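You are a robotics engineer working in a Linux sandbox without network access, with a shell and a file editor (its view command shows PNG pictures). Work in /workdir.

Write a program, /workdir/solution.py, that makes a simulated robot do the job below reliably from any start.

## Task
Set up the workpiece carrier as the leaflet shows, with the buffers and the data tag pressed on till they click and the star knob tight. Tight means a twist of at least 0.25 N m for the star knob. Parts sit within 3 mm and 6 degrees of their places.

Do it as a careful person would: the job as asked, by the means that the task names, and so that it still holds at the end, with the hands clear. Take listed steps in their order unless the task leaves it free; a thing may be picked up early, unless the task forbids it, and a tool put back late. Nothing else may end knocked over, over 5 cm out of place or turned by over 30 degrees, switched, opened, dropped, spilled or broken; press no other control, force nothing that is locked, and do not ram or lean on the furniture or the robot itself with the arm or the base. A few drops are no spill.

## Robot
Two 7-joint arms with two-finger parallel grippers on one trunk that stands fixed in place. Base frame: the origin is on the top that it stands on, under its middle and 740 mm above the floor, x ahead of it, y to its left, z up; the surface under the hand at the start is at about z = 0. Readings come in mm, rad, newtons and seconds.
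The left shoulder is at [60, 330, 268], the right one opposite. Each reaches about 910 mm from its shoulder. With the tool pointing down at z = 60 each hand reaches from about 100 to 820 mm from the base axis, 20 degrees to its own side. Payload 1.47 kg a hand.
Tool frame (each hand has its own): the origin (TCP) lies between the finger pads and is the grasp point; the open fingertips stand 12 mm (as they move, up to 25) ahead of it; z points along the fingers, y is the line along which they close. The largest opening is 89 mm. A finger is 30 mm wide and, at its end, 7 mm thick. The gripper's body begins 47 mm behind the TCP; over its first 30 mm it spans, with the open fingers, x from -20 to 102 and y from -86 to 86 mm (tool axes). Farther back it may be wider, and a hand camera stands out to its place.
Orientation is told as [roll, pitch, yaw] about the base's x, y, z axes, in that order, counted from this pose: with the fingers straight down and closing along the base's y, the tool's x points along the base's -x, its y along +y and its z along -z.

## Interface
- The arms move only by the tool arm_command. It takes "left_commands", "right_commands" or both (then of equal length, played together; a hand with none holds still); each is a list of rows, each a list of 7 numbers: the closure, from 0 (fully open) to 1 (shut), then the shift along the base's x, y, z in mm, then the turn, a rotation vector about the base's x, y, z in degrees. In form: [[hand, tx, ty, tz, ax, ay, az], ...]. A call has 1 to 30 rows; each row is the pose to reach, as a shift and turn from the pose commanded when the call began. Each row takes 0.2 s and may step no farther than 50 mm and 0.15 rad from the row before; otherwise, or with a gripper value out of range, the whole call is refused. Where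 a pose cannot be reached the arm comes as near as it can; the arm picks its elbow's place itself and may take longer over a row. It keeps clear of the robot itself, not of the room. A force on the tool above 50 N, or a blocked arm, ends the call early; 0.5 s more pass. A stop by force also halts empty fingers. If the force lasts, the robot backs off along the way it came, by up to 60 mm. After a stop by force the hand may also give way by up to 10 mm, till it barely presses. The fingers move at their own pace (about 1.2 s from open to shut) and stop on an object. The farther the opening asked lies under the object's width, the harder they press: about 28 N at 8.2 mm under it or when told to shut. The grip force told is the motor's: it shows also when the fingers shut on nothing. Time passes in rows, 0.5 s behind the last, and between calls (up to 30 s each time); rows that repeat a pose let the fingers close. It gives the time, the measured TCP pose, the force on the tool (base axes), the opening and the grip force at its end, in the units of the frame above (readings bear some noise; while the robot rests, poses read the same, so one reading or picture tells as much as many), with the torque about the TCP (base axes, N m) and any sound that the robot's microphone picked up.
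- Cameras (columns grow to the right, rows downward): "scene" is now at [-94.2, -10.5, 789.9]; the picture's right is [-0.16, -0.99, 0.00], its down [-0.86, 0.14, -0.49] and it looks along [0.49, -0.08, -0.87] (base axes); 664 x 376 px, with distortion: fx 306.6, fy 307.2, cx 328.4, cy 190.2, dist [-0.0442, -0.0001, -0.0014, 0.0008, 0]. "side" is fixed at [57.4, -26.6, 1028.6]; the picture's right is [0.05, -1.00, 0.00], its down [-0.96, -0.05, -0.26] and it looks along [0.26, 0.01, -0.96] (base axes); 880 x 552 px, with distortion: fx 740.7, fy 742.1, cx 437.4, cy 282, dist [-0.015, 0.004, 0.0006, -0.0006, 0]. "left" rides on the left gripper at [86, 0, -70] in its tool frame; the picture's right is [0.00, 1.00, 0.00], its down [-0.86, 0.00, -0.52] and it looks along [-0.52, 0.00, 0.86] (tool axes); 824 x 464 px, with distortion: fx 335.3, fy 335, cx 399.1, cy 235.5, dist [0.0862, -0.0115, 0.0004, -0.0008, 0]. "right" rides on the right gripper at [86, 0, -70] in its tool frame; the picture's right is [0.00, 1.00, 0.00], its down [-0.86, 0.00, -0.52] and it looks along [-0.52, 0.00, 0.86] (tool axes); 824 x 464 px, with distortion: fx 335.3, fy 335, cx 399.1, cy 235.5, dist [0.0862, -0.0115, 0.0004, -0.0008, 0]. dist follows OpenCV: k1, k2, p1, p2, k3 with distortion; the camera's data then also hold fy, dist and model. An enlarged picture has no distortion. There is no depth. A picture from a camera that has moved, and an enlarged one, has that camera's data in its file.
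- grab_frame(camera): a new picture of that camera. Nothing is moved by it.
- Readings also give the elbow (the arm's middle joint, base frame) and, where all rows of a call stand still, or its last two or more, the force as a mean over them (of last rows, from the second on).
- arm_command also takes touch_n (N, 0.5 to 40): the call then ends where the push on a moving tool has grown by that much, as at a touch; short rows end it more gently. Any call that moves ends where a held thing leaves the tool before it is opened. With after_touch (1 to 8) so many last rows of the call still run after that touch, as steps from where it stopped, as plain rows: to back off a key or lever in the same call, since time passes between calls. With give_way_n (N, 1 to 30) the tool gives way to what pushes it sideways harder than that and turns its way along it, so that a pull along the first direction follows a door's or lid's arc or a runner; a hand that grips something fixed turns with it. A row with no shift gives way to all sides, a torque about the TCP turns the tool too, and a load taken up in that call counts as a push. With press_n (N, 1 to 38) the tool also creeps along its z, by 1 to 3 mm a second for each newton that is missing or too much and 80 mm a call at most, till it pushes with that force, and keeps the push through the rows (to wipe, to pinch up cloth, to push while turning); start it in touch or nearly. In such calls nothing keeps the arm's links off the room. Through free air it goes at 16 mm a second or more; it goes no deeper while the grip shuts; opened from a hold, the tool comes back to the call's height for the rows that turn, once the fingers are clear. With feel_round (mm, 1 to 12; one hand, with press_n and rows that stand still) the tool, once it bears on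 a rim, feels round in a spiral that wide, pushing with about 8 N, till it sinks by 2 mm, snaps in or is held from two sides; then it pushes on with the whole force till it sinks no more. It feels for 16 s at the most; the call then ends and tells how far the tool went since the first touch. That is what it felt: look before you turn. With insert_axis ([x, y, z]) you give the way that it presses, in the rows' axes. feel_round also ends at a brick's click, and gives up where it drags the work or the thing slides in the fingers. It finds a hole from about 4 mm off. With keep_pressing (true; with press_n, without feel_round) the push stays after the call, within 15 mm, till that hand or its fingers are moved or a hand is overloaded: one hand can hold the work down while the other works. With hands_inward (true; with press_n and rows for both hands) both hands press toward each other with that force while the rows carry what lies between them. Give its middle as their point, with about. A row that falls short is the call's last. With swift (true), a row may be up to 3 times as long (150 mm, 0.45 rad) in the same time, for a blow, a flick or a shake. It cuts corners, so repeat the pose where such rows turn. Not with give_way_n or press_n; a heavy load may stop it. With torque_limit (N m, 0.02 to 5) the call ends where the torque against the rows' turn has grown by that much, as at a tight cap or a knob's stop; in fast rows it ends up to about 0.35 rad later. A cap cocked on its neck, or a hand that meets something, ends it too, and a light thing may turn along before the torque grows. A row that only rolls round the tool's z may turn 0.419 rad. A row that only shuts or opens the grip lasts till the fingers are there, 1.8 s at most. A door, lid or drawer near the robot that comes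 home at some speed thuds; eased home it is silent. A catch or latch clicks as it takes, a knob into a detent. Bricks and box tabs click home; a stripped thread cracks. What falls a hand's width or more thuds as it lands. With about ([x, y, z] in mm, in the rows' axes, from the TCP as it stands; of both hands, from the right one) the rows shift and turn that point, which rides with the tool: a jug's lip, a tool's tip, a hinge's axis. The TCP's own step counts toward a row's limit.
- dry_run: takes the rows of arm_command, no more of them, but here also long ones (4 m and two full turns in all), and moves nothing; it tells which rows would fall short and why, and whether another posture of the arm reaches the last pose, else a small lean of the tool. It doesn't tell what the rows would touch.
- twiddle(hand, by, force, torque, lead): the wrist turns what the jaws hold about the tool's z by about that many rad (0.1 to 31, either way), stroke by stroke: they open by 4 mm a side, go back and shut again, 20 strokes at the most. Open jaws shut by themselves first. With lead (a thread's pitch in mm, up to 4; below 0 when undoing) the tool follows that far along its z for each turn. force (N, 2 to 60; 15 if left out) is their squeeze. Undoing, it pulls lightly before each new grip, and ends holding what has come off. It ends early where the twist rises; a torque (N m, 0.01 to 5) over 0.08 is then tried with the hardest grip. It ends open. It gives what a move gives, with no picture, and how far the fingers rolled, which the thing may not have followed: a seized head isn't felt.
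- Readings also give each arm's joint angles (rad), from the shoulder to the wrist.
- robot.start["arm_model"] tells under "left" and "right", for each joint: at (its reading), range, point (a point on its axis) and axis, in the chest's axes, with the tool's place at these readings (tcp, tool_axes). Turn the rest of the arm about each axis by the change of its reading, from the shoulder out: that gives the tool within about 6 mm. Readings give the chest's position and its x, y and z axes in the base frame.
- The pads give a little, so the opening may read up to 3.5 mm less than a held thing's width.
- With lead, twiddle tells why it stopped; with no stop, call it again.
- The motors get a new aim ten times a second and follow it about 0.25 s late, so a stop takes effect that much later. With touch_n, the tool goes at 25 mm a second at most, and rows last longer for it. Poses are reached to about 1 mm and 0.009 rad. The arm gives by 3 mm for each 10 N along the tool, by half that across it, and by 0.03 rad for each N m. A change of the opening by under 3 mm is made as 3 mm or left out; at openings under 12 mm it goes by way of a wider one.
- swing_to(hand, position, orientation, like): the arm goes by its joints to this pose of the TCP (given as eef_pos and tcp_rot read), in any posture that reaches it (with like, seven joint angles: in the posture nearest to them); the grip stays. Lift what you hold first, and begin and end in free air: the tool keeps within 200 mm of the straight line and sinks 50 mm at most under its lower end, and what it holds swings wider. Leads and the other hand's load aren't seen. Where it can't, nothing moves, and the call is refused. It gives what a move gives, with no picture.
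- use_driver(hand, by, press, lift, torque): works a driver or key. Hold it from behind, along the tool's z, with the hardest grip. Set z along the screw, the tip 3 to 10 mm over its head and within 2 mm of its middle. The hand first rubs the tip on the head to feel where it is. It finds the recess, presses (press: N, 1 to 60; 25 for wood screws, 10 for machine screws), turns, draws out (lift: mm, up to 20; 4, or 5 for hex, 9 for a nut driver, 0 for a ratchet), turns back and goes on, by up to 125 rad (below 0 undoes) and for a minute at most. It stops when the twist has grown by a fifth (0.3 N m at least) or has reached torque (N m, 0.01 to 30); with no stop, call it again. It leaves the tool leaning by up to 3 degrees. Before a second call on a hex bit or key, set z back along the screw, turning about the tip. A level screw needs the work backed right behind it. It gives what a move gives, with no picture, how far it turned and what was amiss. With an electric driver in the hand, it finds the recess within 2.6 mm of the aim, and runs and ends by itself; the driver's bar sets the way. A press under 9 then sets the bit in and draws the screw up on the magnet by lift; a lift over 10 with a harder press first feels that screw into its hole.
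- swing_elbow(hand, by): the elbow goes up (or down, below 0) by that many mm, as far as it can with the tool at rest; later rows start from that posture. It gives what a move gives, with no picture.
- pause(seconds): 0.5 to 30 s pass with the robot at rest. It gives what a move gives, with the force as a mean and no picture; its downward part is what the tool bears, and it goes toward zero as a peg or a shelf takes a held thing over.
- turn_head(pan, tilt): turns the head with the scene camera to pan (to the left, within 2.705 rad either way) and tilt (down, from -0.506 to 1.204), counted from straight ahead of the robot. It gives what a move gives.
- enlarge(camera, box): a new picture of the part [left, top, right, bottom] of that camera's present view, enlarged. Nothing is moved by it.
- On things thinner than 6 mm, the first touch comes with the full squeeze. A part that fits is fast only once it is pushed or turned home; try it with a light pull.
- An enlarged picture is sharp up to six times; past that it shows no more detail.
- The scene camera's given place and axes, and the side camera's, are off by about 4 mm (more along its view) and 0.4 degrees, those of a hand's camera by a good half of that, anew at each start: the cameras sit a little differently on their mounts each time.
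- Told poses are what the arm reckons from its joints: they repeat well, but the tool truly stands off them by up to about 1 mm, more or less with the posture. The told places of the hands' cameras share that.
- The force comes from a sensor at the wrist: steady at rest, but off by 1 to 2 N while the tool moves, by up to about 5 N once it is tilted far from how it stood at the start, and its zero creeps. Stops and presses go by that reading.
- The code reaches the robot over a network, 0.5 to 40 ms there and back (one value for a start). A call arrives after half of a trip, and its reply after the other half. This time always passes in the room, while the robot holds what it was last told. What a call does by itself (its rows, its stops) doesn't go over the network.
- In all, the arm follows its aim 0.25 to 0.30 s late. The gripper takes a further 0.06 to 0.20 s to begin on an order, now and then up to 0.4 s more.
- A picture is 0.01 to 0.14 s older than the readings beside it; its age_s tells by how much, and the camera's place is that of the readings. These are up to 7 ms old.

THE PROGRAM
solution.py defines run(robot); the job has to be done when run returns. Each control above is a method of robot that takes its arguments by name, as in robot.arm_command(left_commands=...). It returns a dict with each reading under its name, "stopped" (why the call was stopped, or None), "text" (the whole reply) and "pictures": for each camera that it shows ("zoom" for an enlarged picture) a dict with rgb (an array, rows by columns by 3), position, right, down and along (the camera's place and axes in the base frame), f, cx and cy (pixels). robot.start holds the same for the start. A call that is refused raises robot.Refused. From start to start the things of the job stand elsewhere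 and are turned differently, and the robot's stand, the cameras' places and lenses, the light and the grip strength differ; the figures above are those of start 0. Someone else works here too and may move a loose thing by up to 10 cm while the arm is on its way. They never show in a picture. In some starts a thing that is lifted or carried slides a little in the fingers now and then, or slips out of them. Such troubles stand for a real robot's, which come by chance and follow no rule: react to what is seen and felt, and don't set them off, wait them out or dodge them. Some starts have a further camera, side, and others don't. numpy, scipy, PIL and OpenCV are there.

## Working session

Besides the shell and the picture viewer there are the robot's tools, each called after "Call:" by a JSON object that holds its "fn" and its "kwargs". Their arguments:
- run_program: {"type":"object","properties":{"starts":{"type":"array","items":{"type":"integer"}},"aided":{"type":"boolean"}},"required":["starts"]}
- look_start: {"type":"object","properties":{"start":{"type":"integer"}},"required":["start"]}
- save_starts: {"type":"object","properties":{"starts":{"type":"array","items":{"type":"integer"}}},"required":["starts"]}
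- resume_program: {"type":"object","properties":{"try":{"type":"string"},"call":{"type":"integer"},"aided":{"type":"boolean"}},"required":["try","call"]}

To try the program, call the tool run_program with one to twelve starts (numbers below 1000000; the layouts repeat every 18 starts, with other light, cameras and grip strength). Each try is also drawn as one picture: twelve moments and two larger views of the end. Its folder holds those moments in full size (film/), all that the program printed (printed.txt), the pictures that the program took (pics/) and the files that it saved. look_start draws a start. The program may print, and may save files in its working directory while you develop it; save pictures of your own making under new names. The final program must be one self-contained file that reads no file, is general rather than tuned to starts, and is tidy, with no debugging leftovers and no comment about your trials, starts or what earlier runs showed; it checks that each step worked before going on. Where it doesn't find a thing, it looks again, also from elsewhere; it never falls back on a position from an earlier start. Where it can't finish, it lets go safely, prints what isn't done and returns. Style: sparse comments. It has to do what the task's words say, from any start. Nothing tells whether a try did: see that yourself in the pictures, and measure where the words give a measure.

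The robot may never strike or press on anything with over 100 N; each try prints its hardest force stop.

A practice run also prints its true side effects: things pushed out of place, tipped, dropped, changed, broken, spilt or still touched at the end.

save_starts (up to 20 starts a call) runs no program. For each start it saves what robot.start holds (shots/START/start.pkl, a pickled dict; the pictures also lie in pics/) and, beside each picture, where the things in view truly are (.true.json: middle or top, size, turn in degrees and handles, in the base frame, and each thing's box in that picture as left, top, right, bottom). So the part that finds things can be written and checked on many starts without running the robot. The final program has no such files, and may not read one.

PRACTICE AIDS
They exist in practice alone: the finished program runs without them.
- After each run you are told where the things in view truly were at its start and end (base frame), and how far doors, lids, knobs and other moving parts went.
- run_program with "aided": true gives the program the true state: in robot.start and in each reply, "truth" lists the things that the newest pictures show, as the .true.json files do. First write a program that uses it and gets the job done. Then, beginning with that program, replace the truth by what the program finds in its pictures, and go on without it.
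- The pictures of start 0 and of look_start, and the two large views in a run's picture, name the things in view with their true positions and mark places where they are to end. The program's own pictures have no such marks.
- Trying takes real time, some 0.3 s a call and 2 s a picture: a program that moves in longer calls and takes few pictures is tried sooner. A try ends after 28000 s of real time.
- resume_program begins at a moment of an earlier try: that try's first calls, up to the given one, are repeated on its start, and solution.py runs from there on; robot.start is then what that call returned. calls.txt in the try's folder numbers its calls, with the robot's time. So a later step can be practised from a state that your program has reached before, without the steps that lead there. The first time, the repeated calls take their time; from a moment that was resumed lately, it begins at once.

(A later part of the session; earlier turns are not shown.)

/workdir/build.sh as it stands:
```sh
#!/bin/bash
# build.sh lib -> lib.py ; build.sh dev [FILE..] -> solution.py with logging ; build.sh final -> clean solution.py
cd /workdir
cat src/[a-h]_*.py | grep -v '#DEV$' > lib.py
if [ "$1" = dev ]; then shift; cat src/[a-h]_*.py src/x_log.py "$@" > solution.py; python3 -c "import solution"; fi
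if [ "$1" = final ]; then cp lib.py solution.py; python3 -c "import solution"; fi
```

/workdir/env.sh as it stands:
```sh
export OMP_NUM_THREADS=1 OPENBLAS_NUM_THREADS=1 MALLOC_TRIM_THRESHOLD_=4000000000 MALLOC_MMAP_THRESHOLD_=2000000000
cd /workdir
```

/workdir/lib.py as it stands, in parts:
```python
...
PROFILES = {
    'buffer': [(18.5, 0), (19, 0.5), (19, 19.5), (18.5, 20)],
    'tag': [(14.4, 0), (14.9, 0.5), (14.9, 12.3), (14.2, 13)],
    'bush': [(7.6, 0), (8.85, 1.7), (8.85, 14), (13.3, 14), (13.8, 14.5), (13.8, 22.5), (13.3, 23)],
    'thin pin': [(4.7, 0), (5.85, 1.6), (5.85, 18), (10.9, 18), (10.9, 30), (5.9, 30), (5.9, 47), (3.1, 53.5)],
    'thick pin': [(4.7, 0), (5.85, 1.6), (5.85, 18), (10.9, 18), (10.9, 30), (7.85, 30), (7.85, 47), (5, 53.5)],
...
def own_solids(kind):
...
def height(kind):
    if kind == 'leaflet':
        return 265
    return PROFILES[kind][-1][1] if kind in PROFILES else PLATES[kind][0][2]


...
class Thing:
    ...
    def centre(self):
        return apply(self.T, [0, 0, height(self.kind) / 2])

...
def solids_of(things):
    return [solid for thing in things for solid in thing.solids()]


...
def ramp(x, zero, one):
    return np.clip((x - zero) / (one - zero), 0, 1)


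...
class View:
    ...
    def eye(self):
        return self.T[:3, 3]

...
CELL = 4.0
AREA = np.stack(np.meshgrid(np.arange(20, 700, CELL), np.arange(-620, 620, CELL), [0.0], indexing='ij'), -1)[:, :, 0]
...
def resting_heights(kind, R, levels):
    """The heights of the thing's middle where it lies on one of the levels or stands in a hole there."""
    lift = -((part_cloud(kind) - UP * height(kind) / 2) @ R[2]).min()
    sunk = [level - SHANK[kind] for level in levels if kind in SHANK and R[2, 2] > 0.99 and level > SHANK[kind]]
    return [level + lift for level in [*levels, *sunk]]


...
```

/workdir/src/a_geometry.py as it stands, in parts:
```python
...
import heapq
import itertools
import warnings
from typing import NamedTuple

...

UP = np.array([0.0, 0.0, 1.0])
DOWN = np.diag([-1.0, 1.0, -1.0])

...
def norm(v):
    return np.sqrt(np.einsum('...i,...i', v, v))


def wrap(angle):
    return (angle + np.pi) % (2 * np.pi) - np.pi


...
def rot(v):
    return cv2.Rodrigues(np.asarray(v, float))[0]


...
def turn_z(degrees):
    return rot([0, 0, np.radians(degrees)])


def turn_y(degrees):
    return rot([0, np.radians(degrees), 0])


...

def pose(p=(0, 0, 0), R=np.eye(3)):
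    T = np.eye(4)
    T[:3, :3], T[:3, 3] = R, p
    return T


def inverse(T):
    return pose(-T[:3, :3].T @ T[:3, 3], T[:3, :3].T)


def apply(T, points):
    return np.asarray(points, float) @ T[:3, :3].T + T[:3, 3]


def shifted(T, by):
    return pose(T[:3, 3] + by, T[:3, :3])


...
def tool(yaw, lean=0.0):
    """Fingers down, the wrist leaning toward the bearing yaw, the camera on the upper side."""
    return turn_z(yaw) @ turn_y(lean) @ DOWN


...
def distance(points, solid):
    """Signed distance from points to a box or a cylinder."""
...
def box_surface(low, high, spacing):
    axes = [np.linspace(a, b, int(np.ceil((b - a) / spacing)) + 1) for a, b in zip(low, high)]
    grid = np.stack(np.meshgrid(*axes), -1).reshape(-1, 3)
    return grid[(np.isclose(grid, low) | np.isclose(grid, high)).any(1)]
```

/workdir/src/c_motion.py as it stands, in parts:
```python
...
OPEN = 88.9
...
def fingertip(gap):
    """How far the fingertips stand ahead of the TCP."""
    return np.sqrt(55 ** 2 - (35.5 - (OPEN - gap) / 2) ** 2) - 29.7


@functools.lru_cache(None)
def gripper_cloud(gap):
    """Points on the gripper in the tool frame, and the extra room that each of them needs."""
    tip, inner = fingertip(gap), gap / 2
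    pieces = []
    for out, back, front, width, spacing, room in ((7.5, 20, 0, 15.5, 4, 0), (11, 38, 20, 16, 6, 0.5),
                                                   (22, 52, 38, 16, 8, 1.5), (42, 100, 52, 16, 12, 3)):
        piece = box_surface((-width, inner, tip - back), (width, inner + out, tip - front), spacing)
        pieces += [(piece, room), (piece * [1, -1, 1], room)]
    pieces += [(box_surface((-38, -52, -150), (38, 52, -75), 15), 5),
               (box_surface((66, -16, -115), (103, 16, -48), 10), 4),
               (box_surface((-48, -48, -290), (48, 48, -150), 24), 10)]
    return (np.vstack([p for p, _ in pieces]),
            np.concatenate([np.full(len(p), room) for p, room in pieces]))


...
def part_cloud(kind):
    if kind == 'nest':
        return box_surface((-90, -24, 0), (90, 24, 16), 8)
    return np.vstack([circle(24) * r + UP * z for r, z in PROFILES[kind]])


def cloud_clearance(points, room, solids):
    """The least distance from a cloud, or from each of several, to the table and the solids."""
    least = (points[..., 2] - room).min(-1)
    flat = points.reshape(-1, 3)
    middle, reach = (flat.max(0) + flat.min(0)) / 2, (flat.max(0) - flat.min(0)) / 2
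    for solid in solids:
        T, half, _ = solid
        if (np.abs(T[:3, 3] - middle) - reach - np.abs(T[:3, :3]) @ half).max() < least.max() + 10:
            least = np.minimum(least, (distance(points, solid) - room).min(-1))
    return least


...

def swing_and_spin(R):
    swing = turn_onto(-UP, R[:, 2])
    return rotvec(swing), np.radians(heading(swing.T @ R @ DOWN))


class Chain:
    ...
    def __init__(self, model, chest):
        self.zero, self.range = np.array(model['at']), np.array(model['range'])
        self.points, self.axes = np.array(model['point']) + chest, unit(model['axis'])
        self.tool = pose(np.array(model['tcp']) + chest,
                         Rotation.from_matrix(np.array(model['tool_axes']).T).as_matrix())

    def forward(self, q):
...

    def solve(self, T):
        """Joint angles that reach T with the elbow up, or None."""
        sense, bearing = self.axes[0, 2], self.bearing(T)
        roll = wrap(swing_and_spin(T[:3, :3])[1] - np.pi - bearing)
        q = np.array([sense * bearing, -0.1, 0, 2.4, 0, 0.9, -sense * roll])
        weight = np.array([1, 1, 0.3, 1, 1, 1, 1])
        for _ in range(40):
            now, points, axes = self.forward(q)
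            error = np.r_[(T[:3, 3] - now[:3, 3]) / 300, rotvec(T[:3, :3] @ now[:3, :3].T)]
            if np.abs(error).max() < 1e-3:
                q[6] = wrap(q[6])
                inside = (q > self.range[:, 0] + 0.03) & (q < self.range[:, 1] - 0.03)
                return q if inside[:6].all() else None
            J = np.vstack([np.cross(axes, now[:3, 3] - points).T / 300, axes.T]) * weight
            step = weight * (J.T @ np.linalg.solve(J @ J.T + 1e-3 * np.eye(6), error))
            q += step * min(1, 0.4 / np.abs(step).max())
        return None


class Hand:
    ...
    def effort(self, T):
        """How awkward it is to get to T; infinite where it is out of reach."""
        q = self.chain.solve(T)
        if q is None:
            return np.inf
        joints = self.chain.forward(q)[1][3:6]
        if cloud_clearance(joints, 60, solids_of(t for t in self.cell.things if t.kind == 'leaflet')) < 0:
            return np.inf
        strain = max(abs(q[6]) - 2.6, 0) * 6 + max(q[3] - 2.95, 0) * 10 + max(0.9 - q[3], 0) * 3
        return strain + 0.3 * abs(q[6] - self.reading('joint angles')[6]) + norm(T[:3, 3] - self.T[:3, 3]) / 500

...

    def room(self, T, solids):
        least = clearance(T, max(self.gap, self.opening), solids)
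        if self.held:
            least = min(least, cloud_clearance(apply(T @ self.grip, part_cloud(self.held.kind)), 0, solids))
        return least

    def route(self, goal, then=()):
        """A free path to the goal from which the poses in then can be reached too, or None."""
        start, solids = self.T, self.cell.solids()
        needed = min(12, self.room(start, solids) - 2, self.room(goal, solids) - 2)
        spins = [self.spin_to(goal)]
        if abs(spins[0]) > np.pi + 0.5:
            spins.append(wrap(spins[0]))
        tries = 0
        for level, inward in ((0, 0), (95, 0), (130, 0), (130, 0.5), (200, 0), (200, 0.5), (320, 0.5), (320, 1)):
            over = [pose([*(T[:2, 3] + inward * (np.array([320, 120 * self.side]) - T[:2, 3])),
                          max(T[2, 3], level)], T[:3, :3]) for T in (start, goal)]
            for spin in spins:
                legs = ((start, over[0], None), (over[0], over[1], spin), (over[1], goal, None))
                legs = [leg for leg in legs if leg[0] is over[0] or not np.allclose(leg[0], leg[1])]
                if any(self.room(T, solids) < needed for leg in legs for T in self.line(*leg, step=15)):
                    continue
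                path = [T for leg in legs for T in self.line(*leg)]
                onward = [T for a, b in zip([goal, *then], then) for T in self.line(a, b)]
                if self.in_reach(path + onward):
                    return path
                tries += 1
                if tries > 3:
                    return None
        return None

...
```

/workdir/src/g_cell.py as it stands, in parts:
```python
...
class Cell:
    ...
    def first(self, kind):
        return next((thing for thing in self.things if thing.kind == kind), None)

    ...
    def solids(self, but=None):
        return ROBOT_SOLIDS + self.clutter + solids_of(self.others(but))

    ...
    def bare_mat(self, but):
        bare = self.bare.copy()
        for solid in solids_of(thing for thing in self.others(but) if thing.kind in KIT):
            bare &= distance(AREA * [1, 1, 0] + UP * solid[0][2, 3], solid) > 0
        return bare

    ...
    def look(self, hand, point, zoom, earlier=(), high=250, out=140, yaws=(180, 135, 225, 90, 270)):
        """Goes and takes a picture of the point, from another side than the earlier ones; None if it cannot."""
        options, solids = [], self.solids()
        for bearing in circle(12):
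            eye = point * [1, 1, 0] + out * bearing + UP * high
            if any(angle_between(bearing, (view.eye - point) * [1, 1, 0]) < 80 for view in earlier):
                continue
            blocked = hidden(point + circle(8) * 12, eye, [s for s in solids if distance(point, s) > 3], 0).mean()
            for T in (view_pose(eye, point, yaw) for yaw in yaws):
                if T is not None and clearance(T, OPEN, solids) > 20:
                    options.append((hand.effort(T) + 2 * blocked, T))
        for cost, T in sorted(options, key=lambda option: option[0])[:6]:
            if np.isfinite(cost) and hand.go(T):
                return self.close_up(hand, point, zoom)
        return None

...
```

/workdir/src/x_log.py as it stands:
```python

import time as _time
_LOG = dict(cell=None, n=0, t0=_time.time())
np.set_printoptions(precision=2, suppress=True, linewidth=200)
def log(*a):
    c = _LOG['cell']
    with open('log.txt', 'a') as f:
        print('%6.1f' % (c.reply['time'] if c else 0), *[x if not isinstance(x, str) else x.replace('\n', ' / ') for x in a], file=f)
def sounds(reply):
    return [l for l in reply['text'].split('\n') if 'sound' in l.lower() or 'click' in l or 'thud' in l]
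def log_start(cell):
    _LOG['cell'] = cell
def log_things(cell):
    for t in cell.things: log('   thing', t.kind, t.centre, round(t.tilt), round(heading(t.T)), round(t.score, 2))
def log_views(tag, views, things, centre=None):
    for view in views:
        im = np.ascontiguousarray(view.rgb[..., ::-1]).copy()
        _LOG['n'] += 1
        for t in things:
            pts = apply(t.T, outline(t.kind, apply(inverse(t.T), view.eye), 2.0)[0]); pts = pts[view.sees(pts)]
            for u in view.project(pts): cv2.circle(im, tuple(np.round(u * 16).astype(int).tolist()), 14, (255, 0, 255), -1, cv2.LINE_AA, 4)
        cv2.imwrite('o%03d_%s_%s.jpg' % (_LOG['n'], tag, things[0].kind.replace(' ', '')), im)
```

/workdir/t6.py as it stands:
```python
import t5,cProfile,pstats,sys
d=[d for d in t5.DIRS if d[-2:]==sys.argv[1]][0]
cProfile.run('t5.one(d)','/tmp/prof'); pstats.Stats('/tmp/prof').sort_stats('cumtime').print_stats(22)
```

```bash
cd /workdir && . env.sh && python3 - <<'E'
def sub(p,a,b,n=1):
    s=open(p).read(); assert a in s,(p,a); open(p,'w').write(s.replace(a,b) if n==0 else s.replace(a,b,n))
sub('src/a_geometry.py',"""    return cv2.Rodrigues(np.asarray(v, float))[0]
""","""    x, y, z = map(float, v)
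    angle = math.sqrt(x * x + y * y + z * z) + 1e-12
    K = np.array([[0, -z, y], [z, 0, -x], [-y, x, 0]]) / angle
    return IDENTITY + math.sin(angle) * K + (1 - math.cos(angle)) * K @ K
""")
sub('src/a_geometry.py',"import itertools\n","import itertools\nimport math\n")
sub('src/a_geometry.py',"UP = np.array([0.0, 0.0, 1.0])\n","IDENTITY = np.eye(3)\nUP = IDENTITY[2]\n")
sub('src/a_geometry.py',"R=np.eye(3))","R=IDENTITY)")
s=open('src/c_motion.py').read()
a=s.index("@functools.lru_cache(None)\ndef gripper_cloud"); b=s.index("@functools.lru_cache(None)\ndef part_cloud")
s=s[:a]+'''@functools.lru_cache(None)
def gripper_pieces(gap):
    """Points on the pieces of the gripper in the tool frame, and the extra room that each piece needs."""
    tip, inner = fingertip(gap), gap / 2
    pieces = []
    for out, back, front, width, spacing, margin in ((7.5, 20, 0, 15.5, 4, 0), (11, 38, 20, 16, 6, 0.5),
                                                     (22, 52, 38, 16, 8, 1.5), (42, 100, 52, 16, 12, 3)):
        piece = box_surface((-width, inner, tip - back), (width, inner + out, tip - front), spacing)
        pieces.append((np.vstack([piece, piece * [1, -1, 1]]), margin))
    return pieces + [(box_surface((-38, -52, -150), (38, 52, -75), 15), 5),
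                     (box_surface((66, -16, -115), (103, 16, -48), 10), 4),
                     (box_surface((-48, -48, -290), (48, 48, -150), 24), 10)]


'''+s[b:]
a=s.index("def cloud_clearance"); b=s.index("def swing_and_spin")
s=s[:a]+'''class Room:
    """The free space above the table and between some solids."""

    def __init__(self, solids):
        self.solids = solids
        centres = np.reshape([T[:3, 3] for T, _, _ in solids], (-1, 3))
        extents = np.reshape([np.abs(T[:3, :3]) @ half for T, half, _ in solids], (-1, 3))
        self.low, self.high = centres - extents, centres + extents

    def around(self, points, most=25):
        """The least distance from a cloud of points, or from each of several, to anything."""
        least = np.minimum(points[..., 2].min(-1), most)
        flat = points.reshape(-1, 3)
        apart = np.maximum(self.low - flat.max(0), flat.min(0) - self.high).max(1)
        for k in np.nonzero(apart < least.max())[0]:
            least = np.minimum(least, distance(points, self.solids[k]).min(-1))
        return least

    def clearance(self, T, gap, most=25):
        """The least distance from the gripper to anything."""
        for points, margin in gripper_pieces(round(gap)):
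            most = self.around(apply(T, points), most + margin) - margin
            if most < 0:
                break
        return most


'''+s[b:]
s=s.replace('''        joints = self.chain.forward(q)[1][3:6]
        if cloud_clearance(joints, 60, solids_of(t for t in self.cell.things if t.kind == 'leaflet')) < 0:
            return np.inf
''','''        joints = self.chain.forward(q)[1][3:6]
        if Room(solids_of(t for t in self.cell.things if t.kind == 'leaflet')).around(joints, 70) < 60:
            return np.inf
''')
s=s.replace('''    def room(self, T, solids):
        least = clearance(T, max(self.gap, self.opening), solids)
        if self.held:
            least = min(least, cloud_clearance(apply(T @ self.grip, part_cloud(self.held.kind)), 0, solids))
        return least
''','''    def clearance(self, T, room):
        least = room.clearance(T, max(self.gap, self.opening), 14)
        return room.around(apply(T @ self.grip, part_cloud(self.held.kind)), least) if self.held else least
''')
s=s.replace("start, solids = self.T, self.cell.solids()","start, room = self.T, Room(self.cell.solids())")
s=s.replace("self.room(start, solids) - 2, self.room(goal, solids) - 2","self.clearance(start, room) - 2, self.clearance(goal, room) - 2")
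s=s.replace("self.room(T, solids) < needed","self.clearance(T, room) < needed")
# cached IK
s=s.replace('''        self.tool = pose(np.array(model['tcp'])''','''        self.solved = {}
        self.tool = pose(np.array(model['tcp'])''')
s=s.replace('''    def solve(self, T):
        """Joint angles that reach T with the elbow up, or None."""
''','''    def solve(self, T):
        """Joint angles that reach T, or a pose close to it, with the elbow up; None if there are none."""
        key = np.round(T[:3] / [0.04, 0.04, 0.04, 20]).astype(int).tobytes()
        if key not in self.solved:
            self.solved[key] = self.search(T)
        return self.solved[key]

    def search(self, T):
''')
s=s.replace("for _ in range(40):","for _ in range(20):").replace("np.abs(error).max() < 1e-3","np.abs(error).max() < 5e-3")
open('src/c_motion.py','w').write(s)
sub('src/g_cell.py',"options, solids = [], self.solids()","options, solids = [], self.solids()\n        room = Room(solids)")
sub('src/g_cell.py',"clearance(T, OPEN, solids) > 20","room.clearance(T, OPEN) > 20")
E
cat > src/f_planning.py <<'E'

# ---------------------------------------------------------------- grasps

# Where the fingers may take a part: from and to which height, and its width there.
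BANDS = {
    'buffer': [(0.5, 19.5, 38)], 'tag': [(0.5, 12.3, 29.8)], 'washer': [(0.4, 7.6, 31.4)], 'nest': [(0, 16, 48)],
    'bush': [(14.5, 22.5, 27.6), (1.7, 14, 17.7)], 'knob': [(16, 25, 38.5), (0, 16, 18.4)],
    'thin pin': [(18, 30, 21.8), (30, 47, 11.8)], 'thick pin': [(18, 30, 21.8), (30, 47, 15.7)],
}
PUSH_FITS = ('buffer', 'tag')
APPROACH = 55.0


class Grip(NamedTuple):
    T: np.ndarray
    lean: int
    width: float
    cost: float


class Plan(NamedTuple):
    cost: float
    hand: Hand
    grip: Grip
    opening: float
    pick: np.ndarray
    place: np.ndarray
    final: bool


@functools.lru_cache(None)
def grips(kind):
    """The ways to hold a part, as poses of the tool in the part's frame, closing along its y."""
    result = []
    for low, high, width in BANDS[kind]:
        tip = fingertip(width)
        wider = [solid for solid in own_solids(kind) if kind in PROFILES and solid[1][0] > width / 2 + 3]
        fingers = np.vstack([points for points, _ in gripper_pieces(round(width))[:3]])
        leans, offsets = ((0, -10, 10, 20), (0,)) if kind == 'nest' else (range(-170, 190, 10), (0, -5, 5, -9, 9))
        for lean, offset, depth in itertools.product(leans, offsets, (0, 1.25, 2.5, 4, 6, 8, 12)):
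            T = pose(UP * (low + high) / 2 - tool(0, lean) @ [offset, 0, tip - depth], tool(0, lean))
            x, _, z = apply(inverse(T), np.arange(low + 0.25, high, 0.5)[:, None] * UP).T
            contact = 0.5 * ramp(np.minimum(15 - np.abs(x), tip - z), 0, 3.5).sum()
            if contact > 3 and all(distance(apply(T, fingers), solid).min() > 1.5 for solid in wider):
                result.append(Grip(T, lean, width, 5 / min(contact, 10) + 0.05 * abs(offset) + 0.02 * abs(depth - 6)))
    return result


@functools.lru_cache(None)
def spins(step):
    return np.array([pose(R=turn_z(turn)) for turn in range(0, 360, step)])


@functools.lru_cache(None)
def gripper_corners(gap):
    tips, *_, body, camera, _ = (points for points, _ in gripper_pieces(round(gap)))
    groups = [tips[tips[:, 1] > 0], tips[tips[:, 1] < 0], body, camera]
    return np.vstack([box_surface(group.min(0), group.max(0), 100) for group in groups])


def corners_clear(poses, gap, room):
    """A quick first test for many poses of the tool."""
    points = gripper_corners(gap) @ poses[:, :3, :3].transpose(0, 2, 1) + poses[:, None, :3, 3]
    return np.minimum(room.around(points[:, :16], 1), room.around(points[:, 16:], 1)) > 0.9


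def tightness(T, gaps, room):
    """A cost for how close the gripper at T comes to things; it may come closer from above than from the side."""
    if any(room.clearance(T, gap, 1) < 0.9 for gap in gaps):
        return np.inf
    return 0.25 * (4.5 - min(room.clearance(shifted(T, UP * 4), gap, 4.5) for gap in gaps)) ** 2


def backed(T, by):
    return shifted(T, -by * T[:3, 2])


def seating(hand, kind, grip, seat, room):
    """The cost and the tool's pose of the best way to put the part in its seat with this grip."""
    best = np.inf, None
    if not -40 <= grip.lean <= 60 or kind == 'knob' and (grip.width < 30 or grip.lean or abs(grip.T[0, 3]) > 1):
        return best
    poses = seat @ spins(360 if kind == 'nest' else 15) @ grip.T
    options = [(hand.effort(T), T) for T in poses[corners_clear(poses, grip.width + 6, room)]]
    for effort, T in sorted(options, key=lambda option: option[0]):
        if effort < best[0]:
            best = min(best, (effort + tightness(T, (grip.width, grip.width + 6), room), T), key=lambda option: option[0])
    return best[0] + (abs(grip.lean) / (15 if kind in PUSH_FITS else 25)) ** 1.5, best[1]


def station(hand, bare, room):
    """A free place on the mat, with a bearing in which the tool can lean far to both sides there."""
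    free = ndimage.distance_transform_edt(bare)[::5, ::5] * CELL
    costs = norm(AREA[::5, ::5] - [270, 150 * hand.side, 0]) / 400 - np.minimum(free, 70) / 50
    options = []
    for cost, place in sorted(zip(costs[free > 35], AREA[::5, ::5][free > 35]), key=lambda option: option[0])[:40]:
        for yaw in range(0, 360, 30):
            poses = [pose(place + UP * 38, tool(yaw, lean)) for lean in (58, -30)]
            if all(room.clearance(T, 50, 9) > 8 for T in poses):
                options.append((cost + sum(hand.effort(T) for T in poses) / 2, pose(place, turn_z(yaw)), poses))
    for cost, place, poses in sorted(options, key=lambda option: option[0])[:20]:
        if np.isfinite(cost) and hand.route(shifted(poses[0], UP * 30), poses):
            return place
    return None


def setting_down(thing, grip, place, room):
    """The cost and the tool's pose of the best way to set the part down with this grip, nearer to upright."""
    options = [(np.inf, None)]
    stages = [(0, 6)] * ('pin' not in thing.kind) + [(side, 12 if thing.tilt > 105 else 18) for side in (90, -90)]
    for (tilt, cost), slack in itertools.product(stages if place is not None else (), (0, -8, 8)):
        lean = np.degrees(wrap(np.radians(grip.lean + tilt + slack)))
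        if -35 <= lean <= 62 and (thing.kind not in ('nest', 'washer') or tilt == 0):
            R = turn_y(tilt + slack)
            middle = UP * resting_heights(thing.kind, R, [0])[0]
            T = place @ pose(middle, R) @ pose(-UP * height(thing.kind) / 2) @ grip.T
            cost += abs(slack) / 8 + (abs(lean - 10) / 45) ** 2
            options.append((cost + tightness(T, (grip.width, grip.width + 10), room), T))
    return min(options, key=lambda option: option[0])


def picks(thing, grip, room):
    """The poses of the tool that take the thing with this grip, from above and with the corners clear."""
    step = 180 if thing.kind == 'nest' else 60 if thing.kind == 'knob' and grip.width > 30 else 15
    poses = thing.T @ spins(step) @ grip.T
    poses = poses[(poses[:, 2, 2] < -0.45) & (poses[:, 2, 0] > -0.6)]
    return poses[corners_clear(poses, grip.width + 5, room)] if len(poses) else poses


def picking(hand, grip, T, room):
    """The cost of the pick and the opening to come with."""
    tight, opening = min((tightness(T, (grip.width, grip.width + extra), room) + 2.5 - extra / 4, grip.width + extra)
                         for extra in (10, 5))
    if np.isinf(tight) or any(room.clearance(backed(T, by), opening, 3) < 2 for by in (12, 25, 40, APPROACH)):
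        return np.inf, opening
    return tight, opening


def plans(cell, thing, seat):
    """Ways to take the thing to its seat, or to a better pose on the table; the best first."""
    room = Room(cell.solids(but=thing))
    stations = functools.lru_cache(None)(lambda hand: station(hand, cell.bare_mat(but=thing), room))

    def by_grip(hand, grip, poses):
        """Yields ever closer lower bounds of the cost, and a plan once its cost is known."""
        awkward = (np.degrees(np.arccos(np.clip(-poses[:, 2, 2], -1, 1))) / 45) ** 2 + 2 * poses[:, 2, 1] ** 2
        cost = grip.cost + max(-hand.side * thing.centre[1], 0) / 40
        yield cost + awkward.min() + min(abs(grip.lean) / 25, 3.3) ** 1.5 + 2, None
        awkward += [hand.effort(T) for T in poses]
        yield cost + awkward.min() + min(abs(grip.lean) / 25, 3.3) ** 1.5 + 1, None
        (onward, place), final = seating(hand, thing.kind, grip, seat, room), True
        if onward > 7:
            yield cost + awkward.min() + 7, None
            staging = setting_down(thing, grip, stations(hand), room)
            if staging[0] < onward:
                (onward, place), final = staging, False
        found = []
        for k in np.argsort(awkward):
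            bound = cost + onward + awkward[k]
            while found and found[0][0] <= bound:
                yield heapq.heappop(found)[::2]
            yield bound, None
            tight, opening = picking(hand, grip, poses[k], room)
            heapq.heappush(found, (bound + tight, k, Plan(bound + tight, hand, grip, opening, poses[k], place, final)))
        yield from (entry[::2] for entry in sorted(found))

    searches = [by_grip(hand, grip, poses) for grip in grips(thing.kind) for poses in [picks(thing, grip, room)]
                for hand in cell.hands if len(poses)]
    for cost, plan in heapq.merge(*searches, key=lambda entry: entry[0]):
        if np.isinf(cost):
            return
        if plan:
            yield plan
E
./build.sh lib; timeout 500 python3 t6.py 20 2>&1 | cut -c1-170 | tail -45
```

```text
20
   buffer 5s t36>[l c5.2 w38+10 b-30 lean12 seat]
   washer 1s t0>[l c3.6 w31+10 b0 lean0 seat]
Fri Dec 25 06:28:31 2026    /tmp/prof

         4536422 function calls (4536273 primitive calls) in 12.984 seconds

   Ordered by: cumulative time
   List reduced from 384 to 22 due to restriction <22>

   ncalls  tottime  percall  cumtime  percall filename:lineno(function)
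        1    0.000    0.000   12.989   12.989 {built-in method builtins.exec}
        1    0.000    0.000   12.989   12.989 <string>:1(<module>)
        1    0.006    0.006   12.988   12.988 /workdir/t5.py:7(one)
       24    0.031    0.001   12.057    0.502 /workdir/lib.py:1252(plans)
    15/13    0.000    0.000   12.056    0.927 {built-in method builtins.next}
    11569    0.088    0.000    7.411    0.001 /workdir/lib.py:1257(by_grip)
     6874    0.097    0.000    6.035    0.001 /workdir/lib.py:429(effort)
     6874    0.058    0.000    4.008    0.001 /workdir/lib.py:330(solve)
     1480    0.297    0.000    3.894    0.003 /workdir/lib.py:337(search)
      269    0.017    0.000    3.735    0.014 /workdir/lib.py:1191(seating)
    25180    0.543    0.000    3.221    0.000 /workdir/lib.py:284(around)
    13124    0.218    0.000    2.373    0.000 /workdir/lib.py:1235(picks)
     4379    0.140    0.000    2.299    0.001 /workdir/lib.py:1174(corners_clear)
    11947    0.919    0.000    2.273    0.000 /workdir/lib.py:317(forward)
        8    0.352    0.044    2.208    0.276 /workdir/lib.py:1144(grips)
   140722    1.382    0.000    1.763    0.000 /workdir/lib.py:43(rot)
    36352    1.722    0.000    1.722    0.000 /workdir/lib.py:110(distance)
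   228146    1.263    0.000    1.263    0.000 {method 'reduce' of 'numpy.ufunc' objects}
     7875    0.325    0.000    1.146    0.000 /workdir/lib.py:50(rotvec)
     2001    0.024    0.000    0.993    0.000 /workdir/lib.py:293(clearance)
     1367    0.005    0.000    0.989    0.001 /workdir/lib.py:1180(tightness)
```

```bash
cd /workdir && . env.sh && ./build.sh dev && (nohup python3 t5.py > /tmp/t5.out 2>&1 &)
```

```text
(no output)
```

Call:
{"fn": "run_program", "kwargs": {"starts": [20]}}

```text
start 20: the program ran to its end; ended at 464 s after 253 calls; force stops 0; side effects: none; picture: runs/009_start20/film.png
truly, at the start (base frame, mm): carrier plate middle [340.0, -18.0, 39.0], turned 161.0 degrees; brass bush middle [308.0, -399.0, 12.0], turned 81.0 degrees; thin locating pin middle [197.0, -316.0, 27.0], turned 140.0 degrees; brass bush middle [445.0, -313.0, 12.0], turned -7.0 degrees; thick locating pin middle [309.0, -173.0, 27.0], turned -99.0 degrees; nest plate middle [385.0, -285.0, 38.0], turned -90.0 degrees; thick washer middle [275.0, 258.0, 16.0], turned -98.0 degrees; corner buffer middle [419.0, 328.0, 22.0], turned 99.0 degrees; corner buffer middle [441.0, 161.0, 19.0], turned -109.0 degrees; corner buffer middle [341.0, 295.0, 22.0], turned 82.0 degrees; corner buffer middle [329.0, 173.0, 22.0], turned -52.0 degrees; star knob middle [260.0, 175.0, 26.0], turned 174.0 degrees; data tag middle [283.0, 318.0, 19.0], turned 82.0 degrees; leaflet middle [577.0, -40.0, 133.0], turned -91.0 degrees; blue t-shirt middle [522.0, 526.0, 46.0], its own corners (two of the hem, then the upper outer ends) [[423.0, 569.0, 2.0], [455.0, 550.0, 1.0], [425.0, 486.0, 31.0], [425.0, 501.0, 4.0]], the middle of its top edge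 [580.0, 504.0, 79.0], 13% lying open; orange wiper middle [302.0, 507.0, 19.0], its own corners [[203.0, 486.0, 26.0], [215.0, 563.0, 1.0], [401.0, 606.0, 1.0], [273.0, 462.0, 10.0]], 28% lying open
truly, at the end (base frame, mm): carrier plate middle [332.0, -14.0, 39.0], turned 158.0 degrees; brass bush middle [308.0, -399.0, 12.0], turned 81.0 degrees; thin locating pin middle [197.0, -316.0, 27.0], turned 140.0 degrees; brass bush middle [445.0, -313.0, 12.0], turned -7.0 degrees; thick locating pin middle [309.0, -173.0, 27.0], turned -99.0 degrees; nest plate middle [385.0, -285.0, 38.0], turned -90.0 degrees; thick washer middle [275.0, 258.0, 16.0], turned -98.0 degrees; corner buffer middle [386.0, -105.0, 30.0], turned 28.0 degrees; corner buffer middle [278.0, 77.0, 30.0], turned -149.0 degrees; corner buffer middle [434.0, 14.0, 30.0], turned 21.0 degrees; corner buffer middle [230.0, -42.0, 30.0], turned -69.0 degrees; star knob middle [260.0, 175.0, 26.0], turned 174.0 degrees; data tag middle [283.0, 318.0, 19.0], turned 82.0 degrees; orange wiper middle [302.0, 507.0, 19.0], its own corners [[203.0, 486.0, 26.0], [215.0, 563.0, 1.0], [401.0, 606.0, 1.0], [273.0, 462.0, 10.0]], 28% lying open; blue t-shirt middle [522.0, 526.0, 46.0], its own corners (two of the hem, then the upper outer ends) [[423.0, 569.0, 2.0], [455.0, 550.0, 1.0], [425.0, 486.0, 31.0], [425.0, 501.0, 4.0]], the middle of its top edge [580.0, 504.0, 79.0], 13% lying open; pin board middle [320.0, -285.0, 15.0], turned -90.0 degrees
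the carrier has moved; looking again
the carrier has moved; looking again
the carrier has moved; looking again
the carrier has moved; looking again
not done: buffer, tag, bush, bush, thin pin, thick pin, nest, washer, knob
```

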